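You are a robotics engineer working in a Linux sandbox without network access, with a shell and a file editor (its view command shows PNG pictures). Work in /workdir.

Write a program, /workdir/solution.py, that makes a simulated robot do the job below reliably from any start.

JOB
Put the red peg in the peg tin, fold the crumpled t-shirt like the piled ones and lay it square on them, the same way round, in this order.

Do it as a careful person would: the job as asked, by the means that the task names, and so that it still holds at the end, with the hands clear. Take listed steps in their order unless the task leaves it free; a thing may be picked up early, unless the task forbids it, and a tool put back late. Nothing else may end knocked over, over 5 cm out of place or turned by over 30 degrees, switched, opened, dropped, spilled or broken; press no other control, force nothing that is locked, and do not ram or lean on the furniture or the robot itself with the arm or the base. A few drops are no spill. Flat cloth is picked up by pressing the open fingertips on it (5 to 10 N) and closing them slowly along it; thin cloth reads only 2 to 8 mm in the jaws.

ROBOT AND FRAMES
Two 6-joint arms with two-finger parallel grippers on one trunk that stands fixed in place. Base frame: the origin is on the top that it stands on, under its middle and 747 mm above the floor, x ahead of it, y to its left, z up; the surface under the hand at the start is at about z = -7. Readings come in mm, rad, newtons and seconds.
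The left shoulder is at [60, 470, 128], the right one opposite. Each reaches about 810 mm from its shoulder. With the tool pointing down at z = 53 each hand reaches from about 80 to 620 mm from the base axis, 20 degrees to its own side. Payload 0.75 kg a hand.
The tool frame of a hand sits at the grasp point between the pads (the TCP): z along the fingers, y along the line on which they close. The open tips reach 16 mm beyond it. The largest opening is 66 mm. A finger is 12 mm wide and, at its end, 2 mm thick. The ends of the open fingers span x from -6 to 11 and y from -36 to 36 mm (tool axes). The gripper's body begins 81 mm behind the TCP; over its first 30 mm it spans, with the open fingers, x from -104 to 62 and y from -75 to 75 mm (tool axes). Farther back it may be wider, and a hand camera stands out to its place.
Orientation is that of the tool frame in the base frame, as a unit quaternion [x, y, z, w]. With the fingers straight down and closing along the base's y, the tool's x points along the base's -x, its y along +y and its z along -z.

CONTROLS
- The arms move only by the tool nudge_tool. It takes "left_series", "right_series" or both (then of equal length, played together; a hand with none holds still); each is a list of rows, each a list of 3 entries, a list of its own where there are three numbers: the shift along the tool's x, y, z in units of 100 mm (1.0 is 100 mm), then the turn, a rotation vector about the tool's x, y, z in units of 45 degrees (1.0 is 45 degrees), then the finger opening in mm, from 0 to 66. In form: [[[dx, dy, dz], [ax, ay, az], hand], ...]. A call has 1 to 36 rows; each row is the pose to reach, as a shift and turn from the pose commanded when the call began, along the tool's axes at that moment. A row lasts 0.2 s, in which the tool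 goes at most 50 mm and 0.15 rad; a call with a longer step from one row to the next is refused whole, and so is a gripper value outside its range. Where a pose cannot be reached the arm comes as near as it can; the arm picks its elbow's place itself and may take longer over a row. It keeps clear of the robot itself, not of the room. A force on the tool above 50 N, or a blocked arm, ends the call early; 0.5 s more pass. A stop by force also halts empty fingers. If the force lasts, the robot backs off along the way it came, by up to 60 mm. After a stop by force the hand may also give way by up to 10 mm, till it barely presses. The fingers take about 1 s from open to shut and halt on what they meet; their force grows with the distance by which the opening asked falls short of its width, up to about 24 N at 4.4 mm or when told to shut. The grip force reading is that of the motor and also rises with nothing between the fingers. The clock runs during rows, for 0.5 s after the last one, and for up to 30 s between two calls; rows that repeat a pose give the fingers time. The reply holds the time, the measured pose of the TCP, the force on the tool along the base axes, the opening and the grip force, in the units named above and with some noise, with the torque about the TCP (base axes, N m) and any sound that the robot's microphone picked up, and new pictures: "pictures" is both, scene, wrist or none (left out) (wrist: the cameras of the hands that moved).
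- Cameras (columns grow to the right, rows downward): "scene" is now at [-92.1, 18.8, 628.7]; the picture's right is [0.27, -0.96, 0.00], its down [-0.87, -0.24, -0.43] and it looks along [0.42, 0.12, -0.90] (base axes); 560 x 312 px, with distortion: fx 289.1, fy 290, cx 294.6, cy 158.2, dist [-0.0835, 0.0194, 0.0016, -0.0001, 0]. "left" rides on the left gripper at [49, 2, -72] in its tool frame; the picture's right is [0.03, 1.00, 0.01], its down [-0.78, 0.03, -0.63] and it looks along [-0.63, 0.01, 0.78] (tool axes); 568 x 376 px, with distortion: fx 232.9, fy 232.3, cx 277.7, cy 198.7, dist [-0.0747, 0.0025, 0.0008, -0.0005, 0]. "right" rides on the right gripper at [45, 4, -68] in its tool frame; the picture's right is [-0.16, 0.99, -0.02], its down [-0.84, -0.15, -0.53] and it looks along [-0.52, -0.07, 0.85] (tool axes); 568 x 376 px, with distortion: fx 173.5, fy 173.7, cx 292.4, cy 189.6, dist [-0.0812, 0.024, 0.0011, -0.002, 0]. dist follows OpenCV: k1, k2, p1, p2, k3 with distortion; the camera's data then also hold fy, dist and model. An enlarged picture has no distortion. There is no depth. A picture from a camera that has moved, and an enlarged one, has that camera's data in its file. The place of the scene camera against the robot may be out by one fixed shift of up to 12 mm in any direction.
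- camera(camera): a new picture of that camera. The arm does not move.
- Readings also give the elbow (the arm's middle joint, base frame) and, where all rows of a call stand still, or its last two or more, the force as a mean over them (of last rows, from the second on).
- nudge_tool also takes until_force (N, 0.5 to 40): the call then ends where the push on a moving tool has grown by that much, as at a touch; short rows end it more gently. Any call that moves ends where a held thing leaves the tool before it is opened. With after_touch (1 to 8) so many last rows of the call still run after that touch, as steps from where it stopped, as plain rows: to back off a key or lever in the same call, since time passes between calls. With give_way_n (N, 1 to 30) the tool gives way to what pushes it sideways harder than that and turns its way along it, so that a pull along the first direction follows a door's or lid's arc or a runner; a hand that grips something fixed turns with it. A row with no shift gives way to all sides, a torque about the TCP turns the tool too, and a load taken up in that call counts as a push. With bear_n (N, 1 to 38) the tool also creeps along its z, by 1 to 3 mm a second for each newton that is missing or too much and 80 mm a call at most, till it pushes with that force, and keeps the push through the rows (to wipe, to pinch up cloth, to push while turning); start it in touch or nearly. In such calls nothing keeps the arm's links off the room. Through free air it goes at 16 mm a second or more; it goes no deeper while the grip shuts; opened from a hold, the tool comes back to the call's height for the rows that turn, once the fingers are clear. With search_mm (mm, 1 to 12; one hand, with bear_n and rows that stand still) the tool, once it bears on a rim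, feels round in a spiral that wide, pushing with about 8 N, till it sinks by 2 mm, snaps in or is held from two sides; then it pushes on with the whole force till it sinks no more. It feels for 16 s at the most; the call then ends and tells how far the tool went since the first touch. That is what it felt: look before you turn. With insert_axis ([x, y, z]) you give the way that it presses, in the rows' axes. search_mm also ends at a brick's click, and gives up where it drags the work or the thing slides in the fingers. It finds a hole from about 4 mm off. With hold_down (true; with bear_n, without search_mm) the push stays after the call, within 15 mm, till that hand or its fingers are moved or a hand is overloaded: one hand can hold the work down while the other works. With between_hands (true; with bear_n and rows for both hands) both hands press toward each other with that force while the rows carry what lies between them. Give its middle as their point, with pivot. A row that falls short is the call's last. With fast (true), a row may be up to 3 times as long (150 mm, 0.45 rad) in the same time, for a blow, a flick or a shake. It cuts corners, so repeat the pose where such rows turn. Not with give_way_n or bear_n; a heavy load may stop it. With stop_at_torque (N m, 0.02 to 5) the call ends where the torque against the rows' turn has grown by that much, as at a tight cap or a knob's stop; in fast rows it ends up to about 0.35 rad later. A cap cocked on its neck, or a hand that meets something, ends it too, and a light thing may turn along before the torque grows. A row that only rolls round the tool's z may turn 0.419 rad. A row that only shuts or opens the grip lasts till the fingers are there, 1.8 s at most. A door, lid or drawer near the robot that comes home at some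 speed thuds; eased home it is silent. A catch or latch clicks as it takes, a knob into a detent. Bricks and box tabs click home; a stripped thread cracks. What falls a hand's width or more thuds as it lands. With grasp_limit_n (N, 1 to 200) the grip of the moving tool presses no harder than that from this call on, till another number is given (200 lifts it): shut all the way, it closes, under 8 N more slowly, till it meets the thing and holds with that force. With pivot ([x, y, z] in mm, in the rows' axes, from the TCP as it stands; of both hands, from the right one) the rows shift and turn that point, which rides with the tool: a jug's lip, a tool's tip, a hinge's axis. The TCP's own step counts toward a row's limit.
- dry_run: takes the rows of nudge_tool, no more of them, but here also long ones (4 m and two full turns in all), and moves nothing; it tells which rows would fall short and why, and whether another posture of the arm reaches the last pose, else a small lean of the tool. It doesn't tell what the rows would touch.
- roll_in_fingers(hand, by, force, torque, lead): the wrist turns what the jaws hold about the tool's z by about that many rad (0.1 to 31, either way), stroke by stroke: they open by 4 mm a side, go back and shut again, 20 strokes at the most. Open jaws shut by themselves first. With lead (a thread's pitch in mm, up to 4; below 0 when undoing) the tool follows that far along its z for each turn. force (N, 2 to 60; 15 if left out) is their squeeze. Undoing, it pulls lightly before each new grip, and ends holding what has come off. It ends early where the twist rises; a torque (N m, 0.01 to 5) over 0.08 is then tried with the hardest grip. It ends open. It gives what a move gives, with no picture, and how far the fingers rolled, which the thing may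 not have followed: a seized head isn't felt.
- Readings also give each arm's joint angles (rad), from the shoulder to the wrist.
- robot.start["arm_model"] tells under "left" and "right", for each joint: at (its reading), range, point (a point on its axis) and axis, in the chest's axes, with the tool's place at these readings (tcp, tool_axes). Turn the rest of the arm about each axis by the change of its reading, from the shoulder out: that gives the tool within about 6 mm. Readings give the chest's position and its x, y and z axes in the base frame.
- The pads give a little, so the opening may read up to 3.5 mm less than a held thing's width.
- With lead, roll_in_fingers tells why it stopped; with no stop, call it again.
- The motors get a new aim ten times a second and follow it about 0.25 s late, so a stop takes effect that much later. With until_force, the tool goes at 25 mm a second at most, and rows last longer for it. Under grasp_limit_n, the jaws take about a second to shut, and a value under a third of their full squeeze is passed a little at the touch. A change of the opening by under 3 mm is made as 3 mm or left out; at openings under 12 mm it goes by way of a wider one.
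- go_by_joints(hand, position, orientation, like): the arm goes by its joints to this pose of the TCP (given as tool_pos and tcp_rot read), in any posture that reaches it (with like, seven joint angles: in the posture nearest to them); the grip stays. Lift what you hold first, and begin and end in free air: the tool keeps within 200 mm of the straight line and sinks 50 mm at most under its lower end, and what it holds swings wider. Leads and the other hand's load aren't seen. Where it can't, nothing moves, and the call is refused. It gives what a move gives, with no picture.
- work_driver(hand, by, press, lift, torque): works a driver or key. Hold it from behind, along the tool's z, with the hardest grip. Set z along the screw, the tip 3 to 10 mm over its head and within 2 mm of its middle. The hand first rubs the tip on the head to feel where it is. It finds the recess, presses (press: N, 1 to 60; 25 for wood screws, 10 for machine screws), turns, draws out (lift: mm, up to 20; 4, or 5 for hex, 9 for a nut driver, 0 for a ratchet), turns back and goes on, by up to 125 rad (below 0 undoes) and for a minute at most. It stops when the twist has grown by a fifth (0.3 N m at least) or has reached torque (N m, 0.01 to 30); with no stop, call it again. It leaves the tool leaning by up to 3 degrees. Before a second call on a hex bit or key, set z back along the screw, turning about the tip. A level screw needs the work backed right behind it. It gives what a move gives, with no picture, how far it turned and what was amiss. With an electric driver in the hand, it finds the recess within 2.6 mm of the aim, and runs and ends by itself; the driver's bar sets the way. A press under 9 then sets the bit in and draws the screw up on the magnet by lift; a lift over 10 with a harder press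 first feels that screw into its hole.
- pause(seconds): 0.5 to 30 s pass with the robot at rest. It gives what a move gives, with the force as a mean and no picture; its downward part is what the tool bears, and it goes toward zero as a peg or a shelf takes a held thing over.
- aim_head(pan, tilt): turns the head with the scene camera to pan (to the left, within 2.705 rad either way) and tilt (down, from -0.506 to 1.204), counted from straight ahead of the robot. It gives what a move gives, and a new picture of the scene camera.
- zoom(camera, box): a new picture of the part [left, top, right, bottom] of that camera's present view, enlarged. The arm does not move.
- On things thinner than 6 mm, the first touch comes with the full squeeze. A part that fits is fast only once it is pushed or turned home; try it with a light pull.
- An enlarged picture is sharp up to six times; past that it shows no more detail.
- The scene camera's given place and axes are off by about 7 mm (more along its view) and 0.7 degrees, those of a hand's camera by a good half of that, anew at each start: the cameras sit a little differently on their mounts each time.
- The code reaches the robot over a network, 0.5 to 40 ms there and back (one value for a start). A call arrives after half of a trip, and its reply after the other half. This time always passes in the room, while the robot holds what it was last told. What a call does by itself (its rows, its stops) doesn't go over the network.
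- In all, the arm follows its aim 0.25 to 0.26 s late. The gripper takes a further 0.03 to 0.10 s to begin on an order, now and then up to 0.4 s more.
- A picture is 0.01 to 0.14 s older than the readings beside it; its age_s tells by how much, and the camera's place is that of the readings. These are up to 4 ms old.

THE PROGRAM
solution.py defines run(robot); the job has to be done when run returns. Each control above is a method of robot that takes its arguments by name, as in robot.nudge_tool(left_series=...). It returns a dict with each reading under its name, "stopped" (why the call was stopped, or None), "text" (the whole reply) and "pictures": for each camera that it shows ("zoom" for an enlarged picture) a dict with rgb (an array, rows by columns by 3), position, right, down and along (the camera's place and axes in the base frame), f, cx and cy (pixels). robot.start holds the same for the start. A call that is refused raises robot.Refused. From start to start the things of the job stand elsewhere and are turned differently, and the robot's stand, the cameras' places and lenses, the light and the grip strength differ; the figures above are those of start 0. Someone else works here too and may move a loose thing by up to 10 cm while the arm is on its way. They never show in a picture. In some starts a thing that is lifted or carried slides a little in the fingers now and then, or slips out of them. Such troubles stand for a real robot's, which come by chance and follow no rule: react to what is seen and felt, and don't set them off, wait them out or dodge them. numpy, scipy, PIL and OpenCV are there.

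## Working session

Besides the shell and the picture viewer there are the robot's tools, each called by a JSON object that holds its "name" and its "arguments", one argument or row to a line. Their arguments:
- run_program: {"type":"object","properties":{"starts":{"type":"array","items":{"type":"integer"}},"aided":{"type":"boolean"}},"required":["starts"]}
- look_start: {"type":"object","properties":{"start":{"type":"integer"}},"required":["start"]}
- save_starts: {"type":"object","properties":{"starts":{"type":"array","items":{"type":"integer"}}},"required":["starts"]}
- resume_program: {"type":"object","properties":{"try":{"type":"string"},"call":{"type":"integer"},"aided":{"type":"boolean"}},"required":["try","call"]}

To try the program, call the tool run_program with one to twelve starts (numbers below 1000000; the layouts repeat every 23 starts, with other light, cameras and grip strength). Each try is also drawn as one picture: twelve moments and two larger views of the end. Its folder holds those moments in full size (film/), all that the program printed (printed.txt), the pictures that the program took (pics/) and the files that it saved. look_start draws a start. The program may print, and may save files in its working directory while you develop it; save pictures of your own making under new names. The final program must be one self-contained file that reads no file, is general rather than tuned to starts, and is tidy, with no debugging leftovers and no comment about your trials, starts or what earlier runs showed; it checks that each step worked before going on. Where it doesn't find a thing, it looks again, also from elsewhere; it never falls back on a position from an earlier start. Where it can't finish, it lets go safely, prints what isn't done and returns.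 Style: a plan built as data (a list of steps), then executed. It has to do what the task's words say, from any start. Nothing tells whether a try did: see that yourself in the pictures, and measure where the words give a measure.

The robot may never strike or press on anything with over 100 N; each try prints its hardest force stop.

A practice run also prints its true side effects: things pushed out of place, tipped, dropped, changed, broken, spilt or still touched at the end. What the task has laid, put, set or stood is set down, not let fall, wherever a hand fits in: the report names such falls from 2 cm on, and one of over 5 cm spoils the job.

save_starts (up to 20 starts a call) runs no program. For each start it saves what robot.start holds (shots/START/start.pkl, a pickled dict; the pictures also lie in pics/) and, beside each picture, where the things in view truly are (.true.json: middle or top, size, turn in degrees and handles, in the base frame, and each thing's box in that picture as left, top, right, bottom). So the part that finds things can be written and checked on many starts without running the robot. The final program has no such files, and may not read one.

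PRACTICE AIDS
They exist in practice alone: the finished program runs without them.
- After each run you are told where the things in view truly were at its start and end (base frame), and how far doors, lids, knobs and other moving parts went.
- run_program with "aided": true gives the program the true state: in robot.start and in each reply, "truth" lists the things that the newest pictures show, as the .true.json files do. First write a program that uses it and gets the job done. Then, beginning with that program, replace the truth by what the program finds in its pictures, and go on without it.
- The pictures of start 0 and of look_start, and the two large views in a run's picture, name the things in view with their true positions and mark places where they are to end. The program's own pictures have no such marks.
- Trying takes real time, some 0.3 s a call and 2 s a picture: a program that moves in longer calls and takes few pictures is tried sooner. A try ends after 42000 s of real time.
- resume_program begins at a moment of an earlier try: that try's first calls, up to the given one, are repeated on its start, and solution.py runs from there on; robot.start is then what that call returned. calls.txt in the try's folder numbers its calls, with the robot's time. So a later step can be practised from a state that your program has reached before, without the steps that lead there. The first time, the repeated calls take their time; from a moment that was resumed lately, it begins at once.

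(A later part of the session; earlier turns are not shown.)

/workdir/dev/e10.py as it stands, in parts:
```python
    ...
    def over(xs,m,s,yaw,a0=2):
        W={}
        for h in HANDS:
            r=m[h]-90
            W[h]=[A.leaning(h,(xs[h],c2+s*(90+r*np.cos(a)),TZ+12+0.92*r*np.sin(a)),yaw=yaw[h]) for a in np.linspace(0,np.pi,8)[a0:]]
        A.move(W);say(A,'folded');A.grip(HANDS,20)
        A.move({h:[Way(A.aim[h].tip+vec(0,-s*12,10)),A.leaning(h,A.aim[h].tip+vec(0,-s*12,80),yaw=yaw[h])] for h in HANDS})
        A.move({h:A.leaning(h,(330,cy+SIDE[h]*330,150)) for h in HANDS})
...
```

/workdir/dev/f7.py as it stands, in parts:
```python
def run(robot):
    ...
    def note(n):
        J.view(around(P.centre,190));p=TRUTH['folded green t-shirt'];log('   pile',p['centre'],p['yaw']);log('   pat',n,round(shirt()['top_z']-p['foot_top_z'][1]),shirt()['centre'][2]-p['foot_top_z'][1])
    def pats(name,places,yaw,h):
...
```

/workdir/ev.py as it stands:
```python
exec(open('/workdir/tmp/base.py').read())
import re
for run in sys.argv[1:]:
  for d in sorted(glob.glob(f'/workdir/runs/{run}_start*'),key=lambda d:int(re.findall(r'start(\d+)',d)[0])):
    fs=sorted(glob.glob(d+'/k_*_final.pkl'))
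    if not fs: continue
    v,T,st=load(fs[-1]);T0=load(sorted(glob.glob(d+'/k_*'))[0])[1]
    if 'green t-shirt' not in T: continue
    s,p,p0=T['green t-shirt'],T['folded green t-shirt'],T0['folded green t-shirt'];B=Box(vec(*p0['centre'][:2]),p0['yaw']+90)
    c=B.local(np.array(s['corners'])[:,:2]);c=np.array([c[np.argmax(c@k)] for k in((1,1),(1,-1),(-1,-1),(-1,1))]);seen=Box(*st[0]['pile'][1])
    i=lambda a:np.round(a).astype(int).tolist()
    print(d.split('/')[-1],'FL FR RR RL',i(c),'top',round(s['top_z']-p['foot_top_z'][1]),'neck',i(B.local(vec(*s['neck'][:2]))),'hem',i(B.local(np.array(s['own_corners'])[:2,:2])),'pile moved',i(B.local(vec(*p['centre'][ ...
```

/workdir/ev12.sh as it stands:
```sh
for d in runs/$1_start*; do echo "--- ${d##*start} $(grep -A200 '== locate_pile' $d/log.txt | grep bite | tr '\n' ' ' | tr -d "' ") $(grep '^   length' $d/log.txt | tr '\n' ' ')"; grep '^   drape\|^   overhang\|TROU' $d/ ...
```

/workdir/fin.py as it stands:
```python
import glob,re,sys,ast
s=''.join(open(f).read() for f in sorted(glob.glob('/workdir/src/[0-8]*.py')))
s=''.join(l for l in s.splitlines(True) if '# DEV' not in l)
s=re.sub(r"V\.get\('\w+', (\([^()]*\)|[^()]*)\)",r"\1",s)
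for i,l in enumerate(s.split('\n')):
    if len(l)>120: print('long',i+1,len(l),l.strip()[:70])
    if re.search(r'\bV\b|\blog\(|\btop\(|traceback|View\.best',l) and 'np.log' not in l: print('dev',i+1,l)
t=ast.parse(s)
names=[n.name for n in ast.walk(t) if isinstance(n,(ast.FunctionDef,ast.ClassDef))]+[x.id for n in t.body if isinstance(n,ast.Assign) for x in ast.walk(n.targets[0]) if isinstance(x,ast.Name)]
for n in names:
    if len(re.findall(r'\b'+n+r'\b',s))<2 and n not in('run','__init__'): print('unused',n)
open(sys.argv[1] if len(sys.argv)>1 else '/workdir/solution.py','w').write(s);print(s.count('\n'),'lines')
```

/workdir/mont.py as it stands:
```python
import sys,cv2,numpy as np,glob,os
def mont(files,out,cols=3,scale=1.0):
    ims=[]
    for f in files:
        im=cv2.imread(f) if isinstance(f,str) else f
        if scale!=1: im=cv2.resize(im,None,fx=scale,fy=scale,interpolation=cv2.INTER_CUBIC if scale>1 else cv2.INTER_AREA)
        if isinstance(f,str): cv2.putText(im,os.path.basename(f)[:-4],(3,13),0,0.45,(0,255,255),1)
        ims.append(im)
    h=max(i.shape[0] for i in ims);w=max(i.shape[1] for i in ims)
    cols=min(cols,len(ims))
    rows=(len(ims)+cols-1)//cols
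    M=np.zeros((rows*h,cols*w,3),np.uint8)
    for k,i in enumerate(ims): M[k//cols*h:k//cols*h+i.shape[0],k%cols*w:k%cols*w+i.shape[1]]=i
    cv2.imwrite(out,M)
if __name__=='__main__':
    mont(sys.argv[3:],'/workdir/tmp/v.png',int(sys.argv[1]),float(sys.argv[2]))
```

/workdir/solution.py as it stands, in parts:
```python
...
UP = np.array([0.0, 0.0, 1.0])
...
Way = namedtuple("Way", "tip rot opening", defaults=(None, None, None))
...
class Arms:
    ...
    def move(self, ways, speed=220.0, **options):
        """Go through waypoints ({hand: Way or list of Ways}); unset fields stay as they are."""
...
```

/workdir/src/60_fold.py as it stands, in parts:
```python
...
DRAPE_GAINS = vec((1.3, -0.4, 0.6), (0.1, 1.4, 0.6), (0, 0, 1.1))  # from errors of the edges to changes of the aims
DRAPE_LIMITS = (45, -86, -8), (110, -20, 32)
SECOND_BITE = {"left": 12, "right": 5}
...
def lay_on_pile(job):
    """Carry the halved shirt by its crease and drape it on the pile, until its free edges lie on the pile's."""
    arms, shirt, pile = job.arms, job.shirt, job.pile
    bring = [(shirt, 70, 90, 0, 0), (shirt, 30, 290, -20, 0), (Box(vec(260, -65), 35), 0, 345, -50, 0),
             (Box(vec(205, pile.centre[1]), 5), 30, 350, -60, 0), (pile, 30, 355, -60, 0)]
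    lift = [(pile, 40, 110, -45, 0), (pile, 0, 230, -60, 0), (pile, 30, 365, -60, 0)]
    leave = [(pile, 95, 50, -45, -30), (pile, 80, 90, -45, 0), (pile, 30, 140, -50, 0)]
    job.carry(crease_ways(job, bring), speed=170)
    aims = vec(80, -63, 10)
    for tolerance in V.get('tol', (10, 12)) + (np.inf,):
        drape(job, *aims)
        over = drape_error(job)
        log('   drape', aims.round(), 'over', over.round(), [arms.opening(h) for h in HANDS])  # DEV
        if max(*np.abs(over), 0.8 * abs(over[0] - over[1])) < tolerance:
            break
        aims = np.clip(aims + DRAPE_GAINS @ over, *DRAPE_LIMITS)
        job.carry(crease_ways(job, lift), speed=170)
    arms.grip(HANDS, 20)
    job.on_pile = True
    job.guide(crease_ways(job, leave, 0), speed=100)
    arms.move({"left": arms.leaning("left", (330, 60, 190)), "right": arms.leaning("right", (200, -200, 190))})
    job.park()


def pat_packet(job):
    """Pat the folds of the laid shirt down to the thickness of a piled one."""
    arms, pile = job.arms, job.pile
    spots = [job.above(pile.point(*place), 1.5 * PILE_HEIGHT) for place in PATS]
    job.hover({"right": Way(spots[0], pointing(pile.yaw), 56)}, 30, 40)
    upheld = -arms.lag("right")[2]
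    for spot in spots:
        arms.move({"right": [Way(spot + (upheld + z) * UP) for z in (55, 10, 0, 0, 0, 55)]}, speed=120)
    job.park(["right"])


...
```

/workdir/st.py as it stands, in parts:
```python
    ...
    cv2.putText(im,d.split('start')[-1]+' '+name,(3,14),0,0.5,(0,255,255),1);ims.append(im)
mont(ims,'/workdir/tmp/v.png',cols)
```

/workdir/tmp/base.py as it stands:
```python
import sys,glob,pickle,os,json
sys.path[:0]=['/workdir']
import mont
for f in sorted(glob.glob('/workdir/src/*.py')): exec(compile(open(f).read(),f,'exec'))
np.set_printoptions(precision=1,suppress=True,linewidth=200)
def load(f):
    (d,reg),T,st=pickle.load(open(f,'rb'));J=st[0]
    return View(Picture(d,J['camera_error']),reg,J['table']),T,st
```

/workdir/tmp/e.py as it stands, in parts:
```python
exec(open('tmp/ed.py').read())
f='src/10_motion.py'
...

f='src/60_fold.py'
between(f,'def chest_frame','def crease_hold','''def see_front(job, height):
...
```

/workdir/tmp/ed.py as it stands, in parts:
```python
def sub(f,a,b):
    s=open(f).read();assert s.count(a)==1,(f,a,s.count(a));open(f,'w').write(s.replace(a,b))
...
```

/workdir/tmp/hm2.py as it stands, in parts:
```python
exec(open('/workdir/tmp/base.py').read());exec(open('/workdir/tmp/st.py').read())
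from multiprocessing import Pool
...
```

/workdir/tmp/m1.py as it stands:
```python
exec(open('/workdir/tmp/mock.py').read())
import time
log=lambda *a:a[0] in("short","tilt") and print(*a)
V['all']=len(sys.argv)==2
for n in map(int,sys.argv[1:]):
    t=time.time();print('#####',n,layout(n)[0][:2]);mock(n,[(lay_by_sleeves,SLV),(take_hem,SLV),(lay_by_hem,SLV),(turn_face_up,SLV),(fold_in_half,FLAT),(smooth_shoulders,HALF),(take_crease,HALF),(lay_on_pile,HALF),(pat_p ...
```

```bash
cd /workdir; for d in runs/065_start*; do echo "${d##*start} $(grep '^   pat' $d/log.txt | awk '{printf "%s ", ($3=="rest"?"["$(NF-1)"] |":$(NF-1))}')  pile $(grep '^   pile' $d/log.txt | sed -n '1p;$p' | tr -d ' \n' | sed 's/pile/ /g;s/\.0//g')"; cat $d/printed.txt 2>/dev/null | tail -2; done; sh ev12.sh 065 2>&1 | cut -c1-200; ls -l --time-style=full-iso runs/065_start*/log.txt | awk '{print $7,$9}'
```

```text
565 53 53 53 54 49 45 45 45 45 45 45 45 45 43 39 39 [39] | 38 38 38 39   pile  [-18,-228,29]-91 [-18,-228,29]-91
569 42 42 42 42 42 41 41 41   pile  [56,-254,28]-91 [56,-254,28]-91
570 44 44 44 43 40 40 40 40   pile  [61,-244,22]-88 [61,-244,22]-88
572 45 45 45 44 40 38 38 38 38 38 38 38 38   pile  [39,-232,26]-95 [39,-232,26]-95
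574   pile 
575 54 54 56 57 43 41 41 41 41 40 40 40 40 40 39 38 [38] | 38 36 36 35 35   pile  [36,-235,24]-93 [36,-235,24]-93
576 42 42 42 43 35 34 34 34 34   pile  [8,-235,29]-95 [8,-235,29]-95
589 54 54 53 48 42 42 42 42   pile  [94,-218,27]-92 [94,-218,27]-92
591 39 39 38 38 34   pile  [22,-163,30]-109 [22,-164,30]-108
stow_peg: the fingers came down on something
592 51 51 51 51 41 35 35 35 35 35 35 35 35   pile  [56,-254,28]-91 [56,-254,28]-91
594 49 49 49 49 48 40 40 41 41 41 40 40 40 40 40 35 [35] | 35 34 34 34 34 [34] |   pile  [0,-231,25]-86 [0,-231,25]-86
600 59 59 59 58 47 42 42 42 43 43 41 41 41 41 41 41 [41] | 40 39   pile  [103,-227,29]-89 [103,-227,29]-89
--- 565 bite3{left:4.5,right:4.5}bite2{left:7.3}    length 222 49 
 drape [ 80 -63 10] over [ 7 5 -8] [70, 42]
--- 569 bite3{left:5.0,right:6.0}bite2{left:7.2}    length 225 52 
 drape [ 80 -63 10] over [22 9 -4] [75, 60]
 drape [103 -51 5] over [9 0 5] [75, 50]
--- 570 bite3{left:4.8,right:6.1}bite2{left:6.1}    length 224 55 
 drape [ 80 -63 10] over [ 6 -4 -9] [61, 46]
--- 572 bite3{left:6.6,right:4.1}    length 227 52 
 drape [ 80 -63 10] over [12 0 5] [62, 36]
 drape [ 99 -58 16] over [ 6 -8 4] [60, 34]
--- 574 bite3{left:6.2,right:2.9}bite2{right:6.5}    length 218 48 
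--- 575 bite3{left:7.0,right:4.2}    length 222 49 
 drape [ 80 -63 10] over [ 5 -9 -1] [59, 38]
 drape [ 89 -76 9] over [9 0 4] [42, 38]
--- 576 bite3{left:4.8,right:6.5}bite2{left:6.5}    length 235 55 
 drape [ 80 -63 10] over [17 6 7] [62, 50]
 drape [104 -49 18] over [ 2 -0 6] [60, 46]
--- 589 bite3{left:5.0,right:3.2}bite2{left:7.0,right:4.2}    length 228 50 
 drape [ 80 -63 10] over [20 8 9] [70, 28]
 drape [107 -45 20] over [ 4 -5 -0] [68, 28]
--- 591 bite3{left:7.1,right:4.2}    length 222 50 
TROUBLE stow_peg the fingers came down on something
 drape [ 80 -63 10] over [ -0 -17 -15] [65, 34]
 drape [ 78 -86 -7] over [ -9 -19 -12] [63, 31]
 drape [ 67 -86 -8] over [ 1 -17 -18] [59, 31]
--- 592 bite3{left:5.4,right:6.5}    length 222 51 
 drape [ 80 -63 10] over [-3 6 -7] [49, 43]
--- 594 bite3{left:6.1,right:7.1}    length 227 51 
 drape [ 80 -63 10] over [ 2 7 -2] [51, 65]
 overhang [-5 10 7 7] [-13 8 5 4] [-16 -13]
--- 600 bite3{left:6.7,right:5.3}    length 219 48 
 drape [ 80 -63 10] over [ 8 -8 -3] [64, 31]
 drape [ 91 -75 7] over [ 1 -2 -1] [62, 31]
565 [[85, 98], [88, -99], [-116, -82], [-110, 95]] top 39 neck [95, -4] hem [[85, 64], [67, -6]] pile moved [0, 1] 0.0 seen [5, 1] 0
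569 [[82, 102], [105, -93], [-107, -87], [-113, 80]] top 42 neck [106, 5] hem [[73, 48], [85, -19]] pile moved [0, 0] 0.0 seen [2, 2] 0
570 [[89, 97], [95, -93], [-104, -63], [-112, 87]] top 44 neck [85, 4] hem [[89, 77], [79, -6]] pile moved [0, 0] 0.0 seen [6, 1] 0
572 [[94, 86], [102, -92], [-108, -65], [-110, 85]] top 45 neck [102, -3] hem [[86, 37], [65, 21]] pile moved [0, 0] 0.0 seen [3, 1] 0
575 [[93, 99], [101, -95], [-73, -84], [-98, 95]] top 38 neck [104, 6] hem [[76, 8], [94, -48]] pile moved [0, 0] 0.0 seen [0, 2] 0
576 [[91, 102], [111, -73], [-120, -61], [-113, 78]] top 42 neck [107, -3] hem [[72, 40], [67, 0]] pile moved [0, 0] 0.0 seen [3, 3] 0
589 [[89, 86], [85, -110], [-110, -68], [-120, 80]] top 54 neck [104, 13] hem [[77, 52], [30, 41]] pile moved [0, 0] 0.0 seen [4, 1] 0
591 [[96, 78], [85, -89], [-118, -57], [-101, 106]] top 39 neck [86, -4] hem [[72, 9], [83, -34]] pile moved [-9, 16] -12.0 seen [2, -1] -1
592 [[100, 93], [96, -78], [-86, -89], [-104, 88]] top 51 neck [92, 0] hem [[96, 60], [67, -12]] pile moved [0, 0] 0.0 seen [3, 2] 0
594 [[90, 91], [88, -90], [-122, -78], [-121, 81]] top 34 neck [91, 0] hem [[82, 45], [56, 16]] pile moved [0, 0] 0.0 seen [-1, 3] 0
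600 [[104, 85], [94, -92], [-109, -60], [-111, 85]] top 41 neck [102, 3] hem [[89, 20], [73, 9]] pile moved [0, 0] 0.0 seen [-1, 0] 0
19:12:03.335479075 runs/065_start565/log.txt
19:12:10.067479359 runs/065_start569/log.txt
19:12:06.351479203 runs/065_start570/log.txt
19:12:01.263478988 runs/065_start572/log.txt
19:11:28.147477591 runs/065_start574/log.txt
19:12:09.219479324 runs/065_start575/log.txt
19:11:56.723478797 runs/065_start576/log.txt
19:11:56.759478798 runs/065_start589/log.txt
19:12:02.543479042 runs/065_start591/log.txt
19:11:59.827478928 runs/065_start592/log.txt
19:09:08.443471699 runs/065_start594/log.txt
19:11:50.983478555 runs/065_start600/log.txt
```

```bash
cd /workdir; python3 - <<'E'
exec(open('/workdir/tmp/base.py').read())
for f in sorted(glob.glob(f'runs/065_start591/k_*'))[8:]:
    if 'scan' in f: continue
    v,T,st=load(f);p=T['folded green t-shirt'];print(f[-16:],p['centre'],p['yaw'],T['folded green t-shirt2']['centre'],T['folded green t-shirt2']['yaw'])
ims=[]
for f in sorted(glob.glob('/workdir/runs/065_start591/top_*.png'))[5:]:
    im=cv2.imread(f);im=cv2.resize(im,(330,330));cv2.putText(im,f.split('top_')[-1][:-4],(3,14),0,.5,(0,255,255));ims.append(im)
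mont.mont(ims,'/workdir/tmp/v.png',4)
E
grep -A32 '== feel_table' runs/065_start591/log.txt | cut -c1-230
```

```text
09_see_front.pkl [29.0, -180.0, 30.0] -97.0 [39.0, -180.0, 9.0] -100.0
91/k_10_over.pkl [29.0, -180.0, 30.0] -97.0 [39.0, -180.0, 9.0] -100.0
91/k_11_laid.pkl [28.0, -180.0, 30.0] -98.0 [39.0, -180.0, 9.0] -100.0
91/k_12_over.pkl [29.0, -180.0, 30.0] -97.0 [39.0, -180.0, 9.0] -99.0
91/k_13_laid.pkl [25.0, -173.0, 30.0] -102.0 [38.0, -177.0, 9.0] -99.0
91/k_14_over.pkl [25.0, -173.0, 30.0] -102.0 [38.0, -177.0, 9.0] -99.0
91/k_15_laid.pkl [22.0, -161.0, 30.0] -111.0 [36.0, -176.0, 9.0] -99.0
1/k_16_final.pkl [22.0, -163.0, 30.0] -109.0 [36.0, -176.0, 9.0] -99.0
== feel_table: resume at call 33 t=43.8 real=48
peg Box(centre=array([389., 112.]), yaw=35, length=70.0, width=20.0) 0.2873552739620209
#37 t=48.0 execute>stow_peg r[388 108 146] o46.0 F[ -7 -17  -4] 
peg Box(centre=array([389., 112.]), yaw=35, length=70.0, width=20.0) 0.30653297901153564
#39 t=49.6 stow_peg>hover r[390 115  41] o46.0 F[1 2 4] 
#40 t=50.3 stow_peg>hover r[389 112  22] o46.0 F[0 4 4] 
#41 t=51.2 stow_peg>lower r[387 109  14] o46.0 F[-1 -1 -2] ['stopped in row 2 (right hand): the force on the tool changed by as much as was asked; the commanded pose now l']
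#42 t=52.4 stow_peg>lower r[388 111  15] o46.0 F[ 0 -1  3] 
TROUBLE stow_peg the fingers came down on something
#43 t=53.3 let_go>grip r[388 112  14] o65.9 F[1 2 2] 
#44 t=57.2 let_go>park r[ 303 -437  195] o65.9 F[7 1 3] 
#45 t=58.1 let_go>grip l[302 439 191] o19.9 F[ 1 -1  1] 
#46 t=59.1 let_go>park l[302 439 191] o19.9 F[1 0 1] 
peg Box(centre=array([389., 112.]), yaw=35, length=70.0, width=20.0) 0.287662148475647
#50 t=63.3 execute>stow_peg r[390 110 153] o46.0 F[ -8 -18  -5] 
peg Box(centre=array([389., 112.]), yaw=35, length=70.0, width=20.0) 0.3065188527107239
#52 t=64.9 stow_peg>hover r[391 115  46] o46.0 F[1 3 4] 
#53 t=65.7 stow_peg>hover r[390 111  23] o46.0 F[0 1 2] 
#54 t=67.2 stow_peg>lower r[389 111   3] o46.0 F[2 3 4] 
#55 t=67.9 stow_peg>lower r[389 112   3] o45.8 F[1 3 6] 
#56 t=69.0 stow_peg>grip r[384 115   3] o14.9 F[-1  1  4] 
#57 t=73.4 carry>guide r[ 330 -156  165] o14.9 F[6 4 2] 
#59 t=75.0 stow_peg>hover r[ 319 -170   67] o14.9 F[2 2 5] 
#60 t=75.7 stow_peg>hover r[ 322 -172   45] o14.9 F[2 1 3] 
#61 t=77.9 stow_peg>lower r[ 325 -169   18] o14.9 F[ 0  1 -3] ['stopped in row 8 (right hand): the force on the tool changed by as much as was asked; the commanded pose now l']
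#62 t=79.2 stow_peg>lower r[ 326 -169   18] o14.9 F[-1  0  0] ['stopped in row 3 (right hand): the force on the tool changed by as much as was asked; the commanded pose now l']
#63 t=80.1 stow_peg>grip r[ 326 -169   18] o24.6 F[ 4  2 -1] 
#64 t=81.1 execute>stow_peg r[ 319 -174   91] o25.0 F[-1  0 -5] 
#65 t=84.6 stow_peg>park r[ 299 -439  181] o25.0 F[7 1 3] 
== stow_peg: resume at call 68 t=86.2 real=100
== clear_pile: resume at call 69 t=87.2 real=100
== survey: resume at call 74 t=89.1 real=104
   shirt take_sleeves [[190, 184, 0], [153, 240, 0], [129, 275, 4], [242, 120, 0], [165, 305, 0]] 0.24 72.0
```

View /workdir/tmp/v.png

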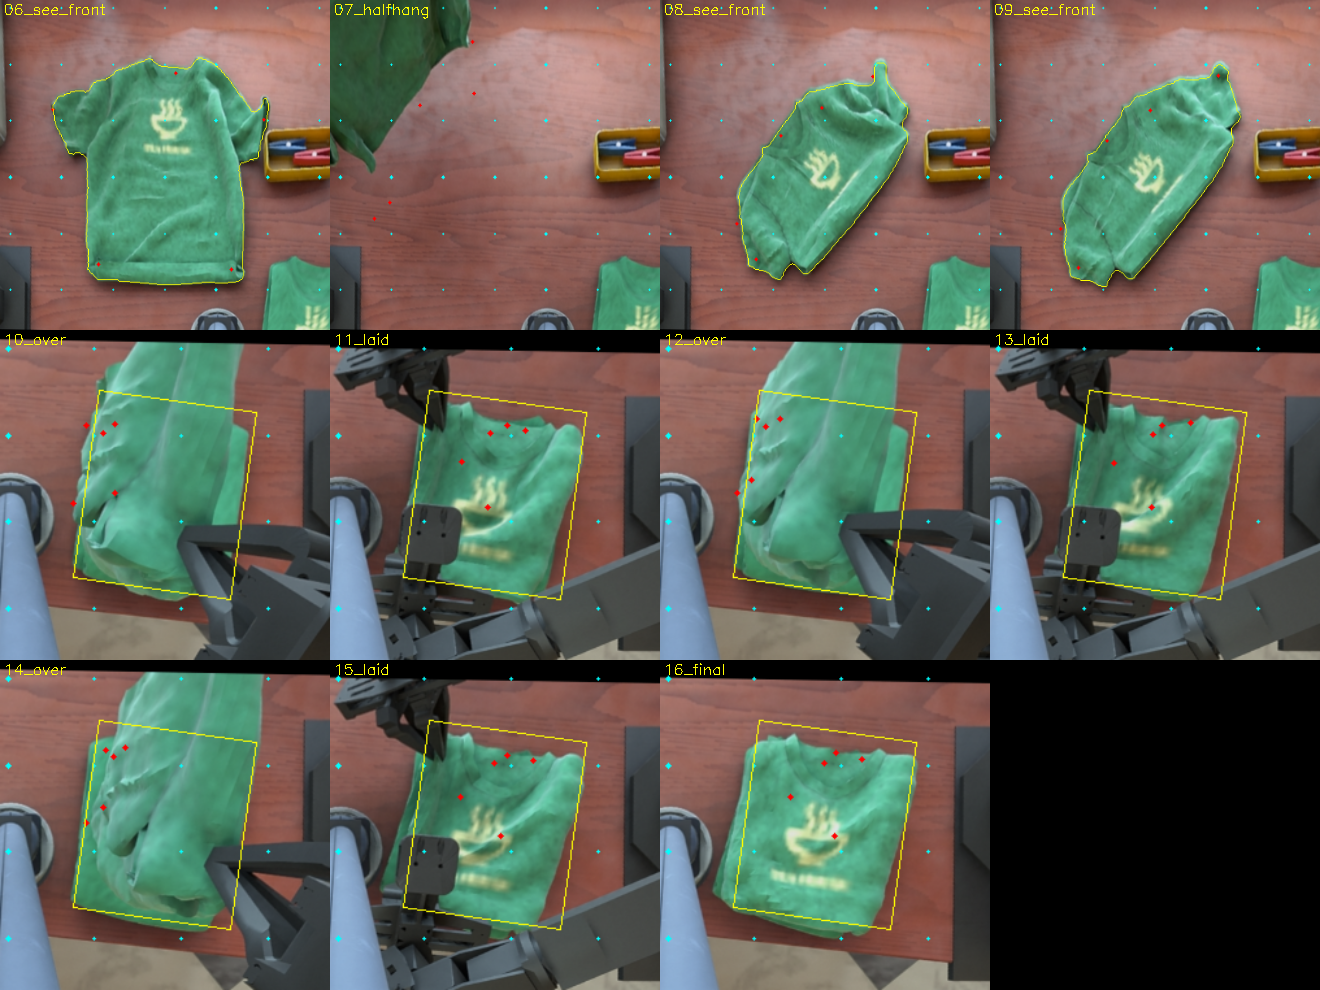

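```bash
cd /workdir && python3 - <<'E'
exec(open('tmp/ed.py').read())
f='src/60_fold.py'
s=open(f).read()
if 'change = ' not in s:
    sub(f,"V.get('tol', (10, 12)) + (np.inf,):","(10, 14, np.inf):")
    sub(f,'''        if max(*np.abs(over), 0.8 * abs(over[0] - over[1])) < tolerance:
            break
        aims = np.clip(aims + DRAPE_GAINS @ over, *DRAPE_LIMITS)
''','''        change = np.clip(aims + DRAPE_GAINS @ over, *DRAPE_LIMITS) - aims
        if max(*np.abs(over), 0.8 * abs(over[0] - over[1])) < tolerance or np.abs(change).max() < tolerance:
            break
        aims += change
''')
    sub(f,"DRAPE_LIMITS = (45, -86, -8), (110, -20, 32)","DRAPE_LIMITS = (45, -86, -8), (110, -20, 32)  # aims within which the trailing side lands on the pile")
E
sed -n 1,16p src/60_fold.py; grep -n -A22 "^def lay_on_pile" src/60_fold.py; python3 fin.py && python3 -m py_compile solution.py && cp solution.py tmp/final_066.py && cp -r src tmp/src_066; python3 tmp/m1.py 0 13 6 | grep -v 'tilt right\|^short' | tail
```

```text
# ---------------------------------------------------------------- steps: folding

STIFF = 18.0  # how far pinched cloth stands out of the jaws before it hangs
PRINT_TO_FOLD, PRINT_TO_COLLAR = 95.0, 133.0
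HALF_PILE = (114.0, 94.0)
COLLAR_RISE = 8.0  # how far the collar stands beyond the shoulders
PATS = [(u, v) for v in (-42, -14, 42) for u in (76, 28, -20, -64, -90)]
DRAPE_GAINS = vec((1.3, -0.4, 0.6), (0.1, 1.4, 0.6), (0, 0, 1.1))  # from errors of the edges to changes of the aims
DRAPE_LIMITS = (45, -86, -8), (110, -20, 32)  # aims within which the trailing side lands on the pile
SECOND_BITE = {"left": 12, "right": 5}
CREASE_LEAN = {"left": -24, "right": 24}  # keeps the bodies of the hands apart


def see_front(job, height):
180:def lay_on_pile(job):
181-    """Carry the halved shirt by its crease and drape it on the pile, until its free edges lie on the pile's."""
182-    arms, shirt, pile = job.arms, job.shirt, job.pile
183-    bring = [(shirt, 70, 90, 0, 0), (shirt, 30, 290, -20, 0), (Box(vec(260, -65), 35), 0, 345, -50, 0),
184-             (Box(vec(205, pile.centre[1]), 5), 30, 350, -60, 0), (pile, 30, 355, -60, 0)]
185-    lift = [(pile, 40, 110, -45, 0), (pile, 0, 230, -60, 0), (pile, 30, 365, -60, 0)]
186-    leave = [(pile, 95, 50, -45, -30), (pile, 80, 90, -45, 0), (pile, 30, 140, -50, 0)]
187-    job.carry(crease_ways(job, bring), speed=170)
188-    aims = vec(80, -63, 10)
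189-    for tolerance in (10, 14, np.inf):
190-        drape(job, *aims)
191-        over = drape_error(job)
192-        log('   drape', aims.round(), 'over', over.round(), [arms.opening(h) for h in HANDS])  # DEV
193-        change = np.clip(aims + DRAPE_GAINS @ over, *DRAPE_LIMITS) - aims
194-        if max(*np.abs(over), 0.8 * abs(over[0] - over[1])) < tolerance or np.abs(change).max() < tolerance:
195-            break
196-        aims += change
197-        job.carry(crease_ways(job, lift), speed=170)
198-    arms.grip(HANDS, 20)
199-    job.on_pile = True
200-    job.guide(crease_ways(job, leave, 0), speed=100)
201-    arms.move({"left": arms.leaning("left", (330, 60, 190)), "right": arms.leaning("right", (200, -200, 190))})
202-    job.park()
1314 lines
##### 0 (array([  36., -235.]), -3.0)
TROUBLE turn_face_up the shirt still lies face down
1.8
##### 13 (array([ -18., -229.]), -1.0)
TROUBLE turn_face_up the shirt still lies face down
1.7
##### 6 (array([   0., -190.]), 0)
TROUBLE turn_face_up the shirt still lies face down
1.7
```

```bash
cd /workdir && grep -n "see_face\|see_front" tmp/m1.py
```

```text
(no output)
```

```bash
cd /workdir && cat tmp/m1.py; ls tmp/mock* 2>/dev/null
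```

```text
exec(open('/workdir/tmp/mock.py').read())
import time
log=lambda *a:a[0] in("short","tilt") and print(*a)
V['all']=len(sys.argv)==2
for n in map(int,sys.argv[1:]):
    t=time.time();print('#####',n,layout(n)[0][:2]);mock(n,[(lay_by_sleeves,SLV),(take_hem,SLV),(lay_by_hem,SLV),(turn_face_up,SLV),(fold_in_half,FLAT),(smooth_shoulders,HALF),(take_crease,HALF),(lay_on_pile,HALF),(pat_packet,HALF),(clear_pile,HALF)]);print(round(time.time()-t,1))
tmp/mock.py
```

```bash
cd /workdir && sed -i 's/(turn_face_up,SLV),/(turn_face_up,FLAT),/' tmp/m1.py && python3 tmp/m1.py 0 13 6 16 | grep -v 'tilt right\|^short' | tail -20
```

```text
##### 0 (array([  36., -235.]), -3.0)
TROUBLE turn_face_up the shirt still lies face down
1.9
##### 13 (array([ -18., -229.]), -1.0)
TROUBLE turn_face_up the shirt still lies face down
1.8
##### 6 (array([   0., -190.]), 0)
TROUBLE turn_face_up the shirt still lies face down
1.8
##### 16 (array([  29., -180.]), -7.0)
TROUBLE turn_face_up the shirt still lies face down
  ! ['pat_packet:213', 'park:80'] right [ 300. -440.  206.] str 0.714 roll 0.00 bend 1.25 spin 1.87 trunk -8 step 0.14
1.8
```

```bash
cd /workdir && cat tmp/mock.py
```

```text
exec(open('/workdir/tmp/base.py').read())
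import traceback
V=dict(drapes=[{}],smooth=1);log=print;top=lambda *a,**k:None
src=open('/workdir/dev/dbg.py').read();exec(src[src.index('def profile'):])
class Fake:
    class Refused(Exception): pass
    def __init__(s): s.start=pickle.load(open('/workdir/shots/0/start.pkl','rb'));s.r=dict(s.start,stopped=None,text='');s.J=None
    def pause(s,**k): return s.r
    def dry_run(s,**k): return dict(s.r,text='all rows can be reached')
    def nudge_tool(s,**k):
        r=dict(s.r);A=s.J.arms;B={}
        for h in HANDS:
            if h+'_series' not in k: continue
            P,R=vec(*s.r[h+'_tool_pos']),Rotation.from_quat(s.r[h+'_tcp_rot']);Q=[];lp=P
            for d,a,o in k[h+'_series']:
                p=P+R.apply(vec(*d)*100);q=R*Rotation.from_rotvec(vec(*a)*np.pi/4);assert np.linalg.norm(p-lp)<50;lp=p
                t=p+TIP*q.apply(UP);Q.append(A.posture(h,t,q)+(trunk_gap(t,q),));B.setdefault(h,[]).append(t+q.apply(HAND_BALLS[:,:3]))
            Q=np.array(Q);r[h+'_tool_pos']=p;r[h+'_tcp_rot']=q.as_quat();r[h+"_opening"]=max(o,8);r[h+'_contact_force']=[0,0,0]
            if V.get('all') or Q[:,4].min()<10 or Q[:,0].max()>0.992 or len(Q)>1 and abs(np.diff(Q[:,1:4],axis=0)).max()>0.35 or abs(Q[:,1]).max()>2.4 or Q[:,2].min()<0.3 or abs(Q[:,3]).max()>2.8:
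                print('  !',[f'{f.name}:{f.lineno}' for f in traceback.extract_stack() if 'src/' in f.filename][:2],h,p.round(),'str %.3f roll %.2f bend %.2f spin %.2f'%(Q[:,0].max(),abs(Q[:,1]).max(),Q[:,2].min(),abs(Q[:,3]).max()),'trunk',round(Q[:,4].min()),'step %.2f'%(abs(np.diff(Q[:,1:4],axis=0)).max() if len(Q)>1 else 0))
        if len(B)==2:
            g=(np.linalg.norm(np.array(B['left'])[:,:,None]-np.array(B['right'])[:,None],axis=-1)-HAND_BALLS[:,3:]-HAND_BALLS[:,3]).min()
            if g<20: print('  !! hands',round(g),[f'{f.name}:{f.lineno}' for f in traceback.extract_stack() if 'src/' in f.filename][:2])
        s.r=r;return r

FLAT=np.array([(-222,155),(25,155),(15,200),(107,235),(172,156),(222,53),(210,0)],float);FLAT=np.vstack([FLAT,FLAT[-2::-1]*(1,-1)])-(40,0)
HALF=np.array([(0,155),(25,155),(15,200),(107,235),(172,156),(222,155)],float);HALF=np.vstack([HALF,HALF[::-1]*(1,-1)])
SLV=np.array([(-40,235),(30,235),(40,155),(280,155)],float);SLV=np.vstack([SLV,SLV[::-1]*(1,-1)])
def dense(P): return np.vstack([np.linspace(a,b,int(np.linalg.norm(a-b)/1.5),endpoint=False) for a,b in zip(P,np.roll(P,-1,0))])
def layout(n):
    T={}
    for f in glob.glob(f'/workdir/shots/{n}/pics/*.true.json'):
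        for t in json.load(open(f))['things']:
            if 'centre' in t and not(t['name'].startswith('folded') and t['centre'][2]<16): T[t['name']]=t
    b=lambda k:Box(vec(*T[k]['centre'][:2]),T[k]['yaw'],*T[k]['size'][:2]) if k in T else None
    p=b('folded green t-shirt') or Box(vec(0,-190),-90,0,0);bk=b('washing basket')
    return Box(p.centre,p.yaw+90,222,183),b('peg tin'),None if bk is None else bk.outline
def mock(n,steps):
    global find_hem,see_shirt,find_pile,see_face,see_packet
    see_packet=lambda j:(Shape([dense(Box(vec(0,0),0,228,2*V.get('w',76)).outline)],Box(vec(0,0),0)),vec(-15,0))
    R=Fake();J=R.J=Job(R);J.pile,J.tin,J.basket=layout(n);J.view=J.check_unmoved=lambda *a,**k:None;find_pile=lambda v:J.pile
    J.park();J.arms.grip(HANDS,0)
    for step,P in steps:
        see_shirt=lambda *a,**k:[J.shirt.centre+dense(P)@J.shirt.axes]
        see_face=lambda *a:(see_shirt(),None if P is SLV else J.shirt.point(50 if P is FLAT else 95,0))
        find_hem=lambda o,fr,w=0:[fr.point(280,v) for v in (150,-150)]
        if step is turn_face_up:
            see_face=lambda *a:([J.shirt.centre+(40,0)+dense(FLAT)@J.shirt.axes],None)
            see_shirt=lambda j,z,*a,**k:[J.shirt.centre+dense(P)@J.shirt.axes] if z==3 else [vec(335,80)+(dense(SLV)*(.4,.88))@Box(0,82).axes]
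        try: step(J)
        except Trouble as e: print('TROUBLE',step.__name__,e);J.park()
        if V.get('all'): print('==',step.__name__,J.shirt)
```

```bash
cd /workdir && sed -i 's/(turn_face_up,FLAT),/(turn_face_up,SLV),/' tmp/m1.py && python3 - <<'E'
exec(open('tmp/ed.py').read())
sub('src/60_fold.py','''(55, 10, 0, 0, 0, 55)]}, speed=120)
''','''(55, 10, 0, 0, 0, 55)]}, speed=120)
    arms.move({"right": Way(spots[0] + 80 * UP)})  # away from the trunk before the hand turns
''')
E
python3 tmp/m1.py $(seq 0 22) 2>&1 | grep -v 'tilt \|^short\|still lies\|^[0-9.]*$' | cut -c1-150; python3 fin.py && python3 -m py_compile solution.py && cp solution.py tmp/final_066.py && cp src/* tmp/src_066/
```

```text
##### 0 (array([  36., -235.]), -3.0)
##### 1 (array([   8., -235.]), -5.0)
##### 2 (array([ 103., -227.]), 1.0)
##### 3 (array([  20., -204.]), -3.0)
##### 4 (array([  35., -241.]), -1.0)
##### 5 (array([  39., -248.]), 6.0)
##### 6 (array([   0., -190.]), 0)
##### 7 (array([  19., -199.]), -3.0)
##### 8 (array([  67., -242.]), 3.0)
##### 9 (array([  57., -188.]), 0.0)
##### 10 (array([  51., -199.]), -3.0)
##### 11 (array([  54., -195.]), -6.0)
##### 12 (array([  32., -235.]), -7.0)
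  ! ['lay_on_pile:190', 'drape:152'] left [  90. -294.  219.] str 0.971 roll 1.30 bend 0.30 spin 0.91 trunk 107 step 0.12
##### 13 (array([ -18., -229.]), -1.0)
##### 14 (array([  94., -218.]), -2.0)
##### 15 (array([  54., -225.]), 1.0)
##### 16 (array([  29., -180.]), -7.0)
##### 17 (array([  56., -254.]), -1.0)
  ! ['lay_on_pile:190', 'drape:154'] left [ 139. -197.  108.] str 0.971 roll 1.64 bend 0.40 spin 0.77 trunk 132 step 0.35
##### 18 (array([  61., -244.]), 2.0)
##### 19 (array([   0., -231.]), 4.0)
##### 20 (array([  39., -232.]), -5.0)
##### 21 (array([  12., -225.]), 8.0)
##### 22 (array([  67., -216.]), 6.0)
1315 lines
```

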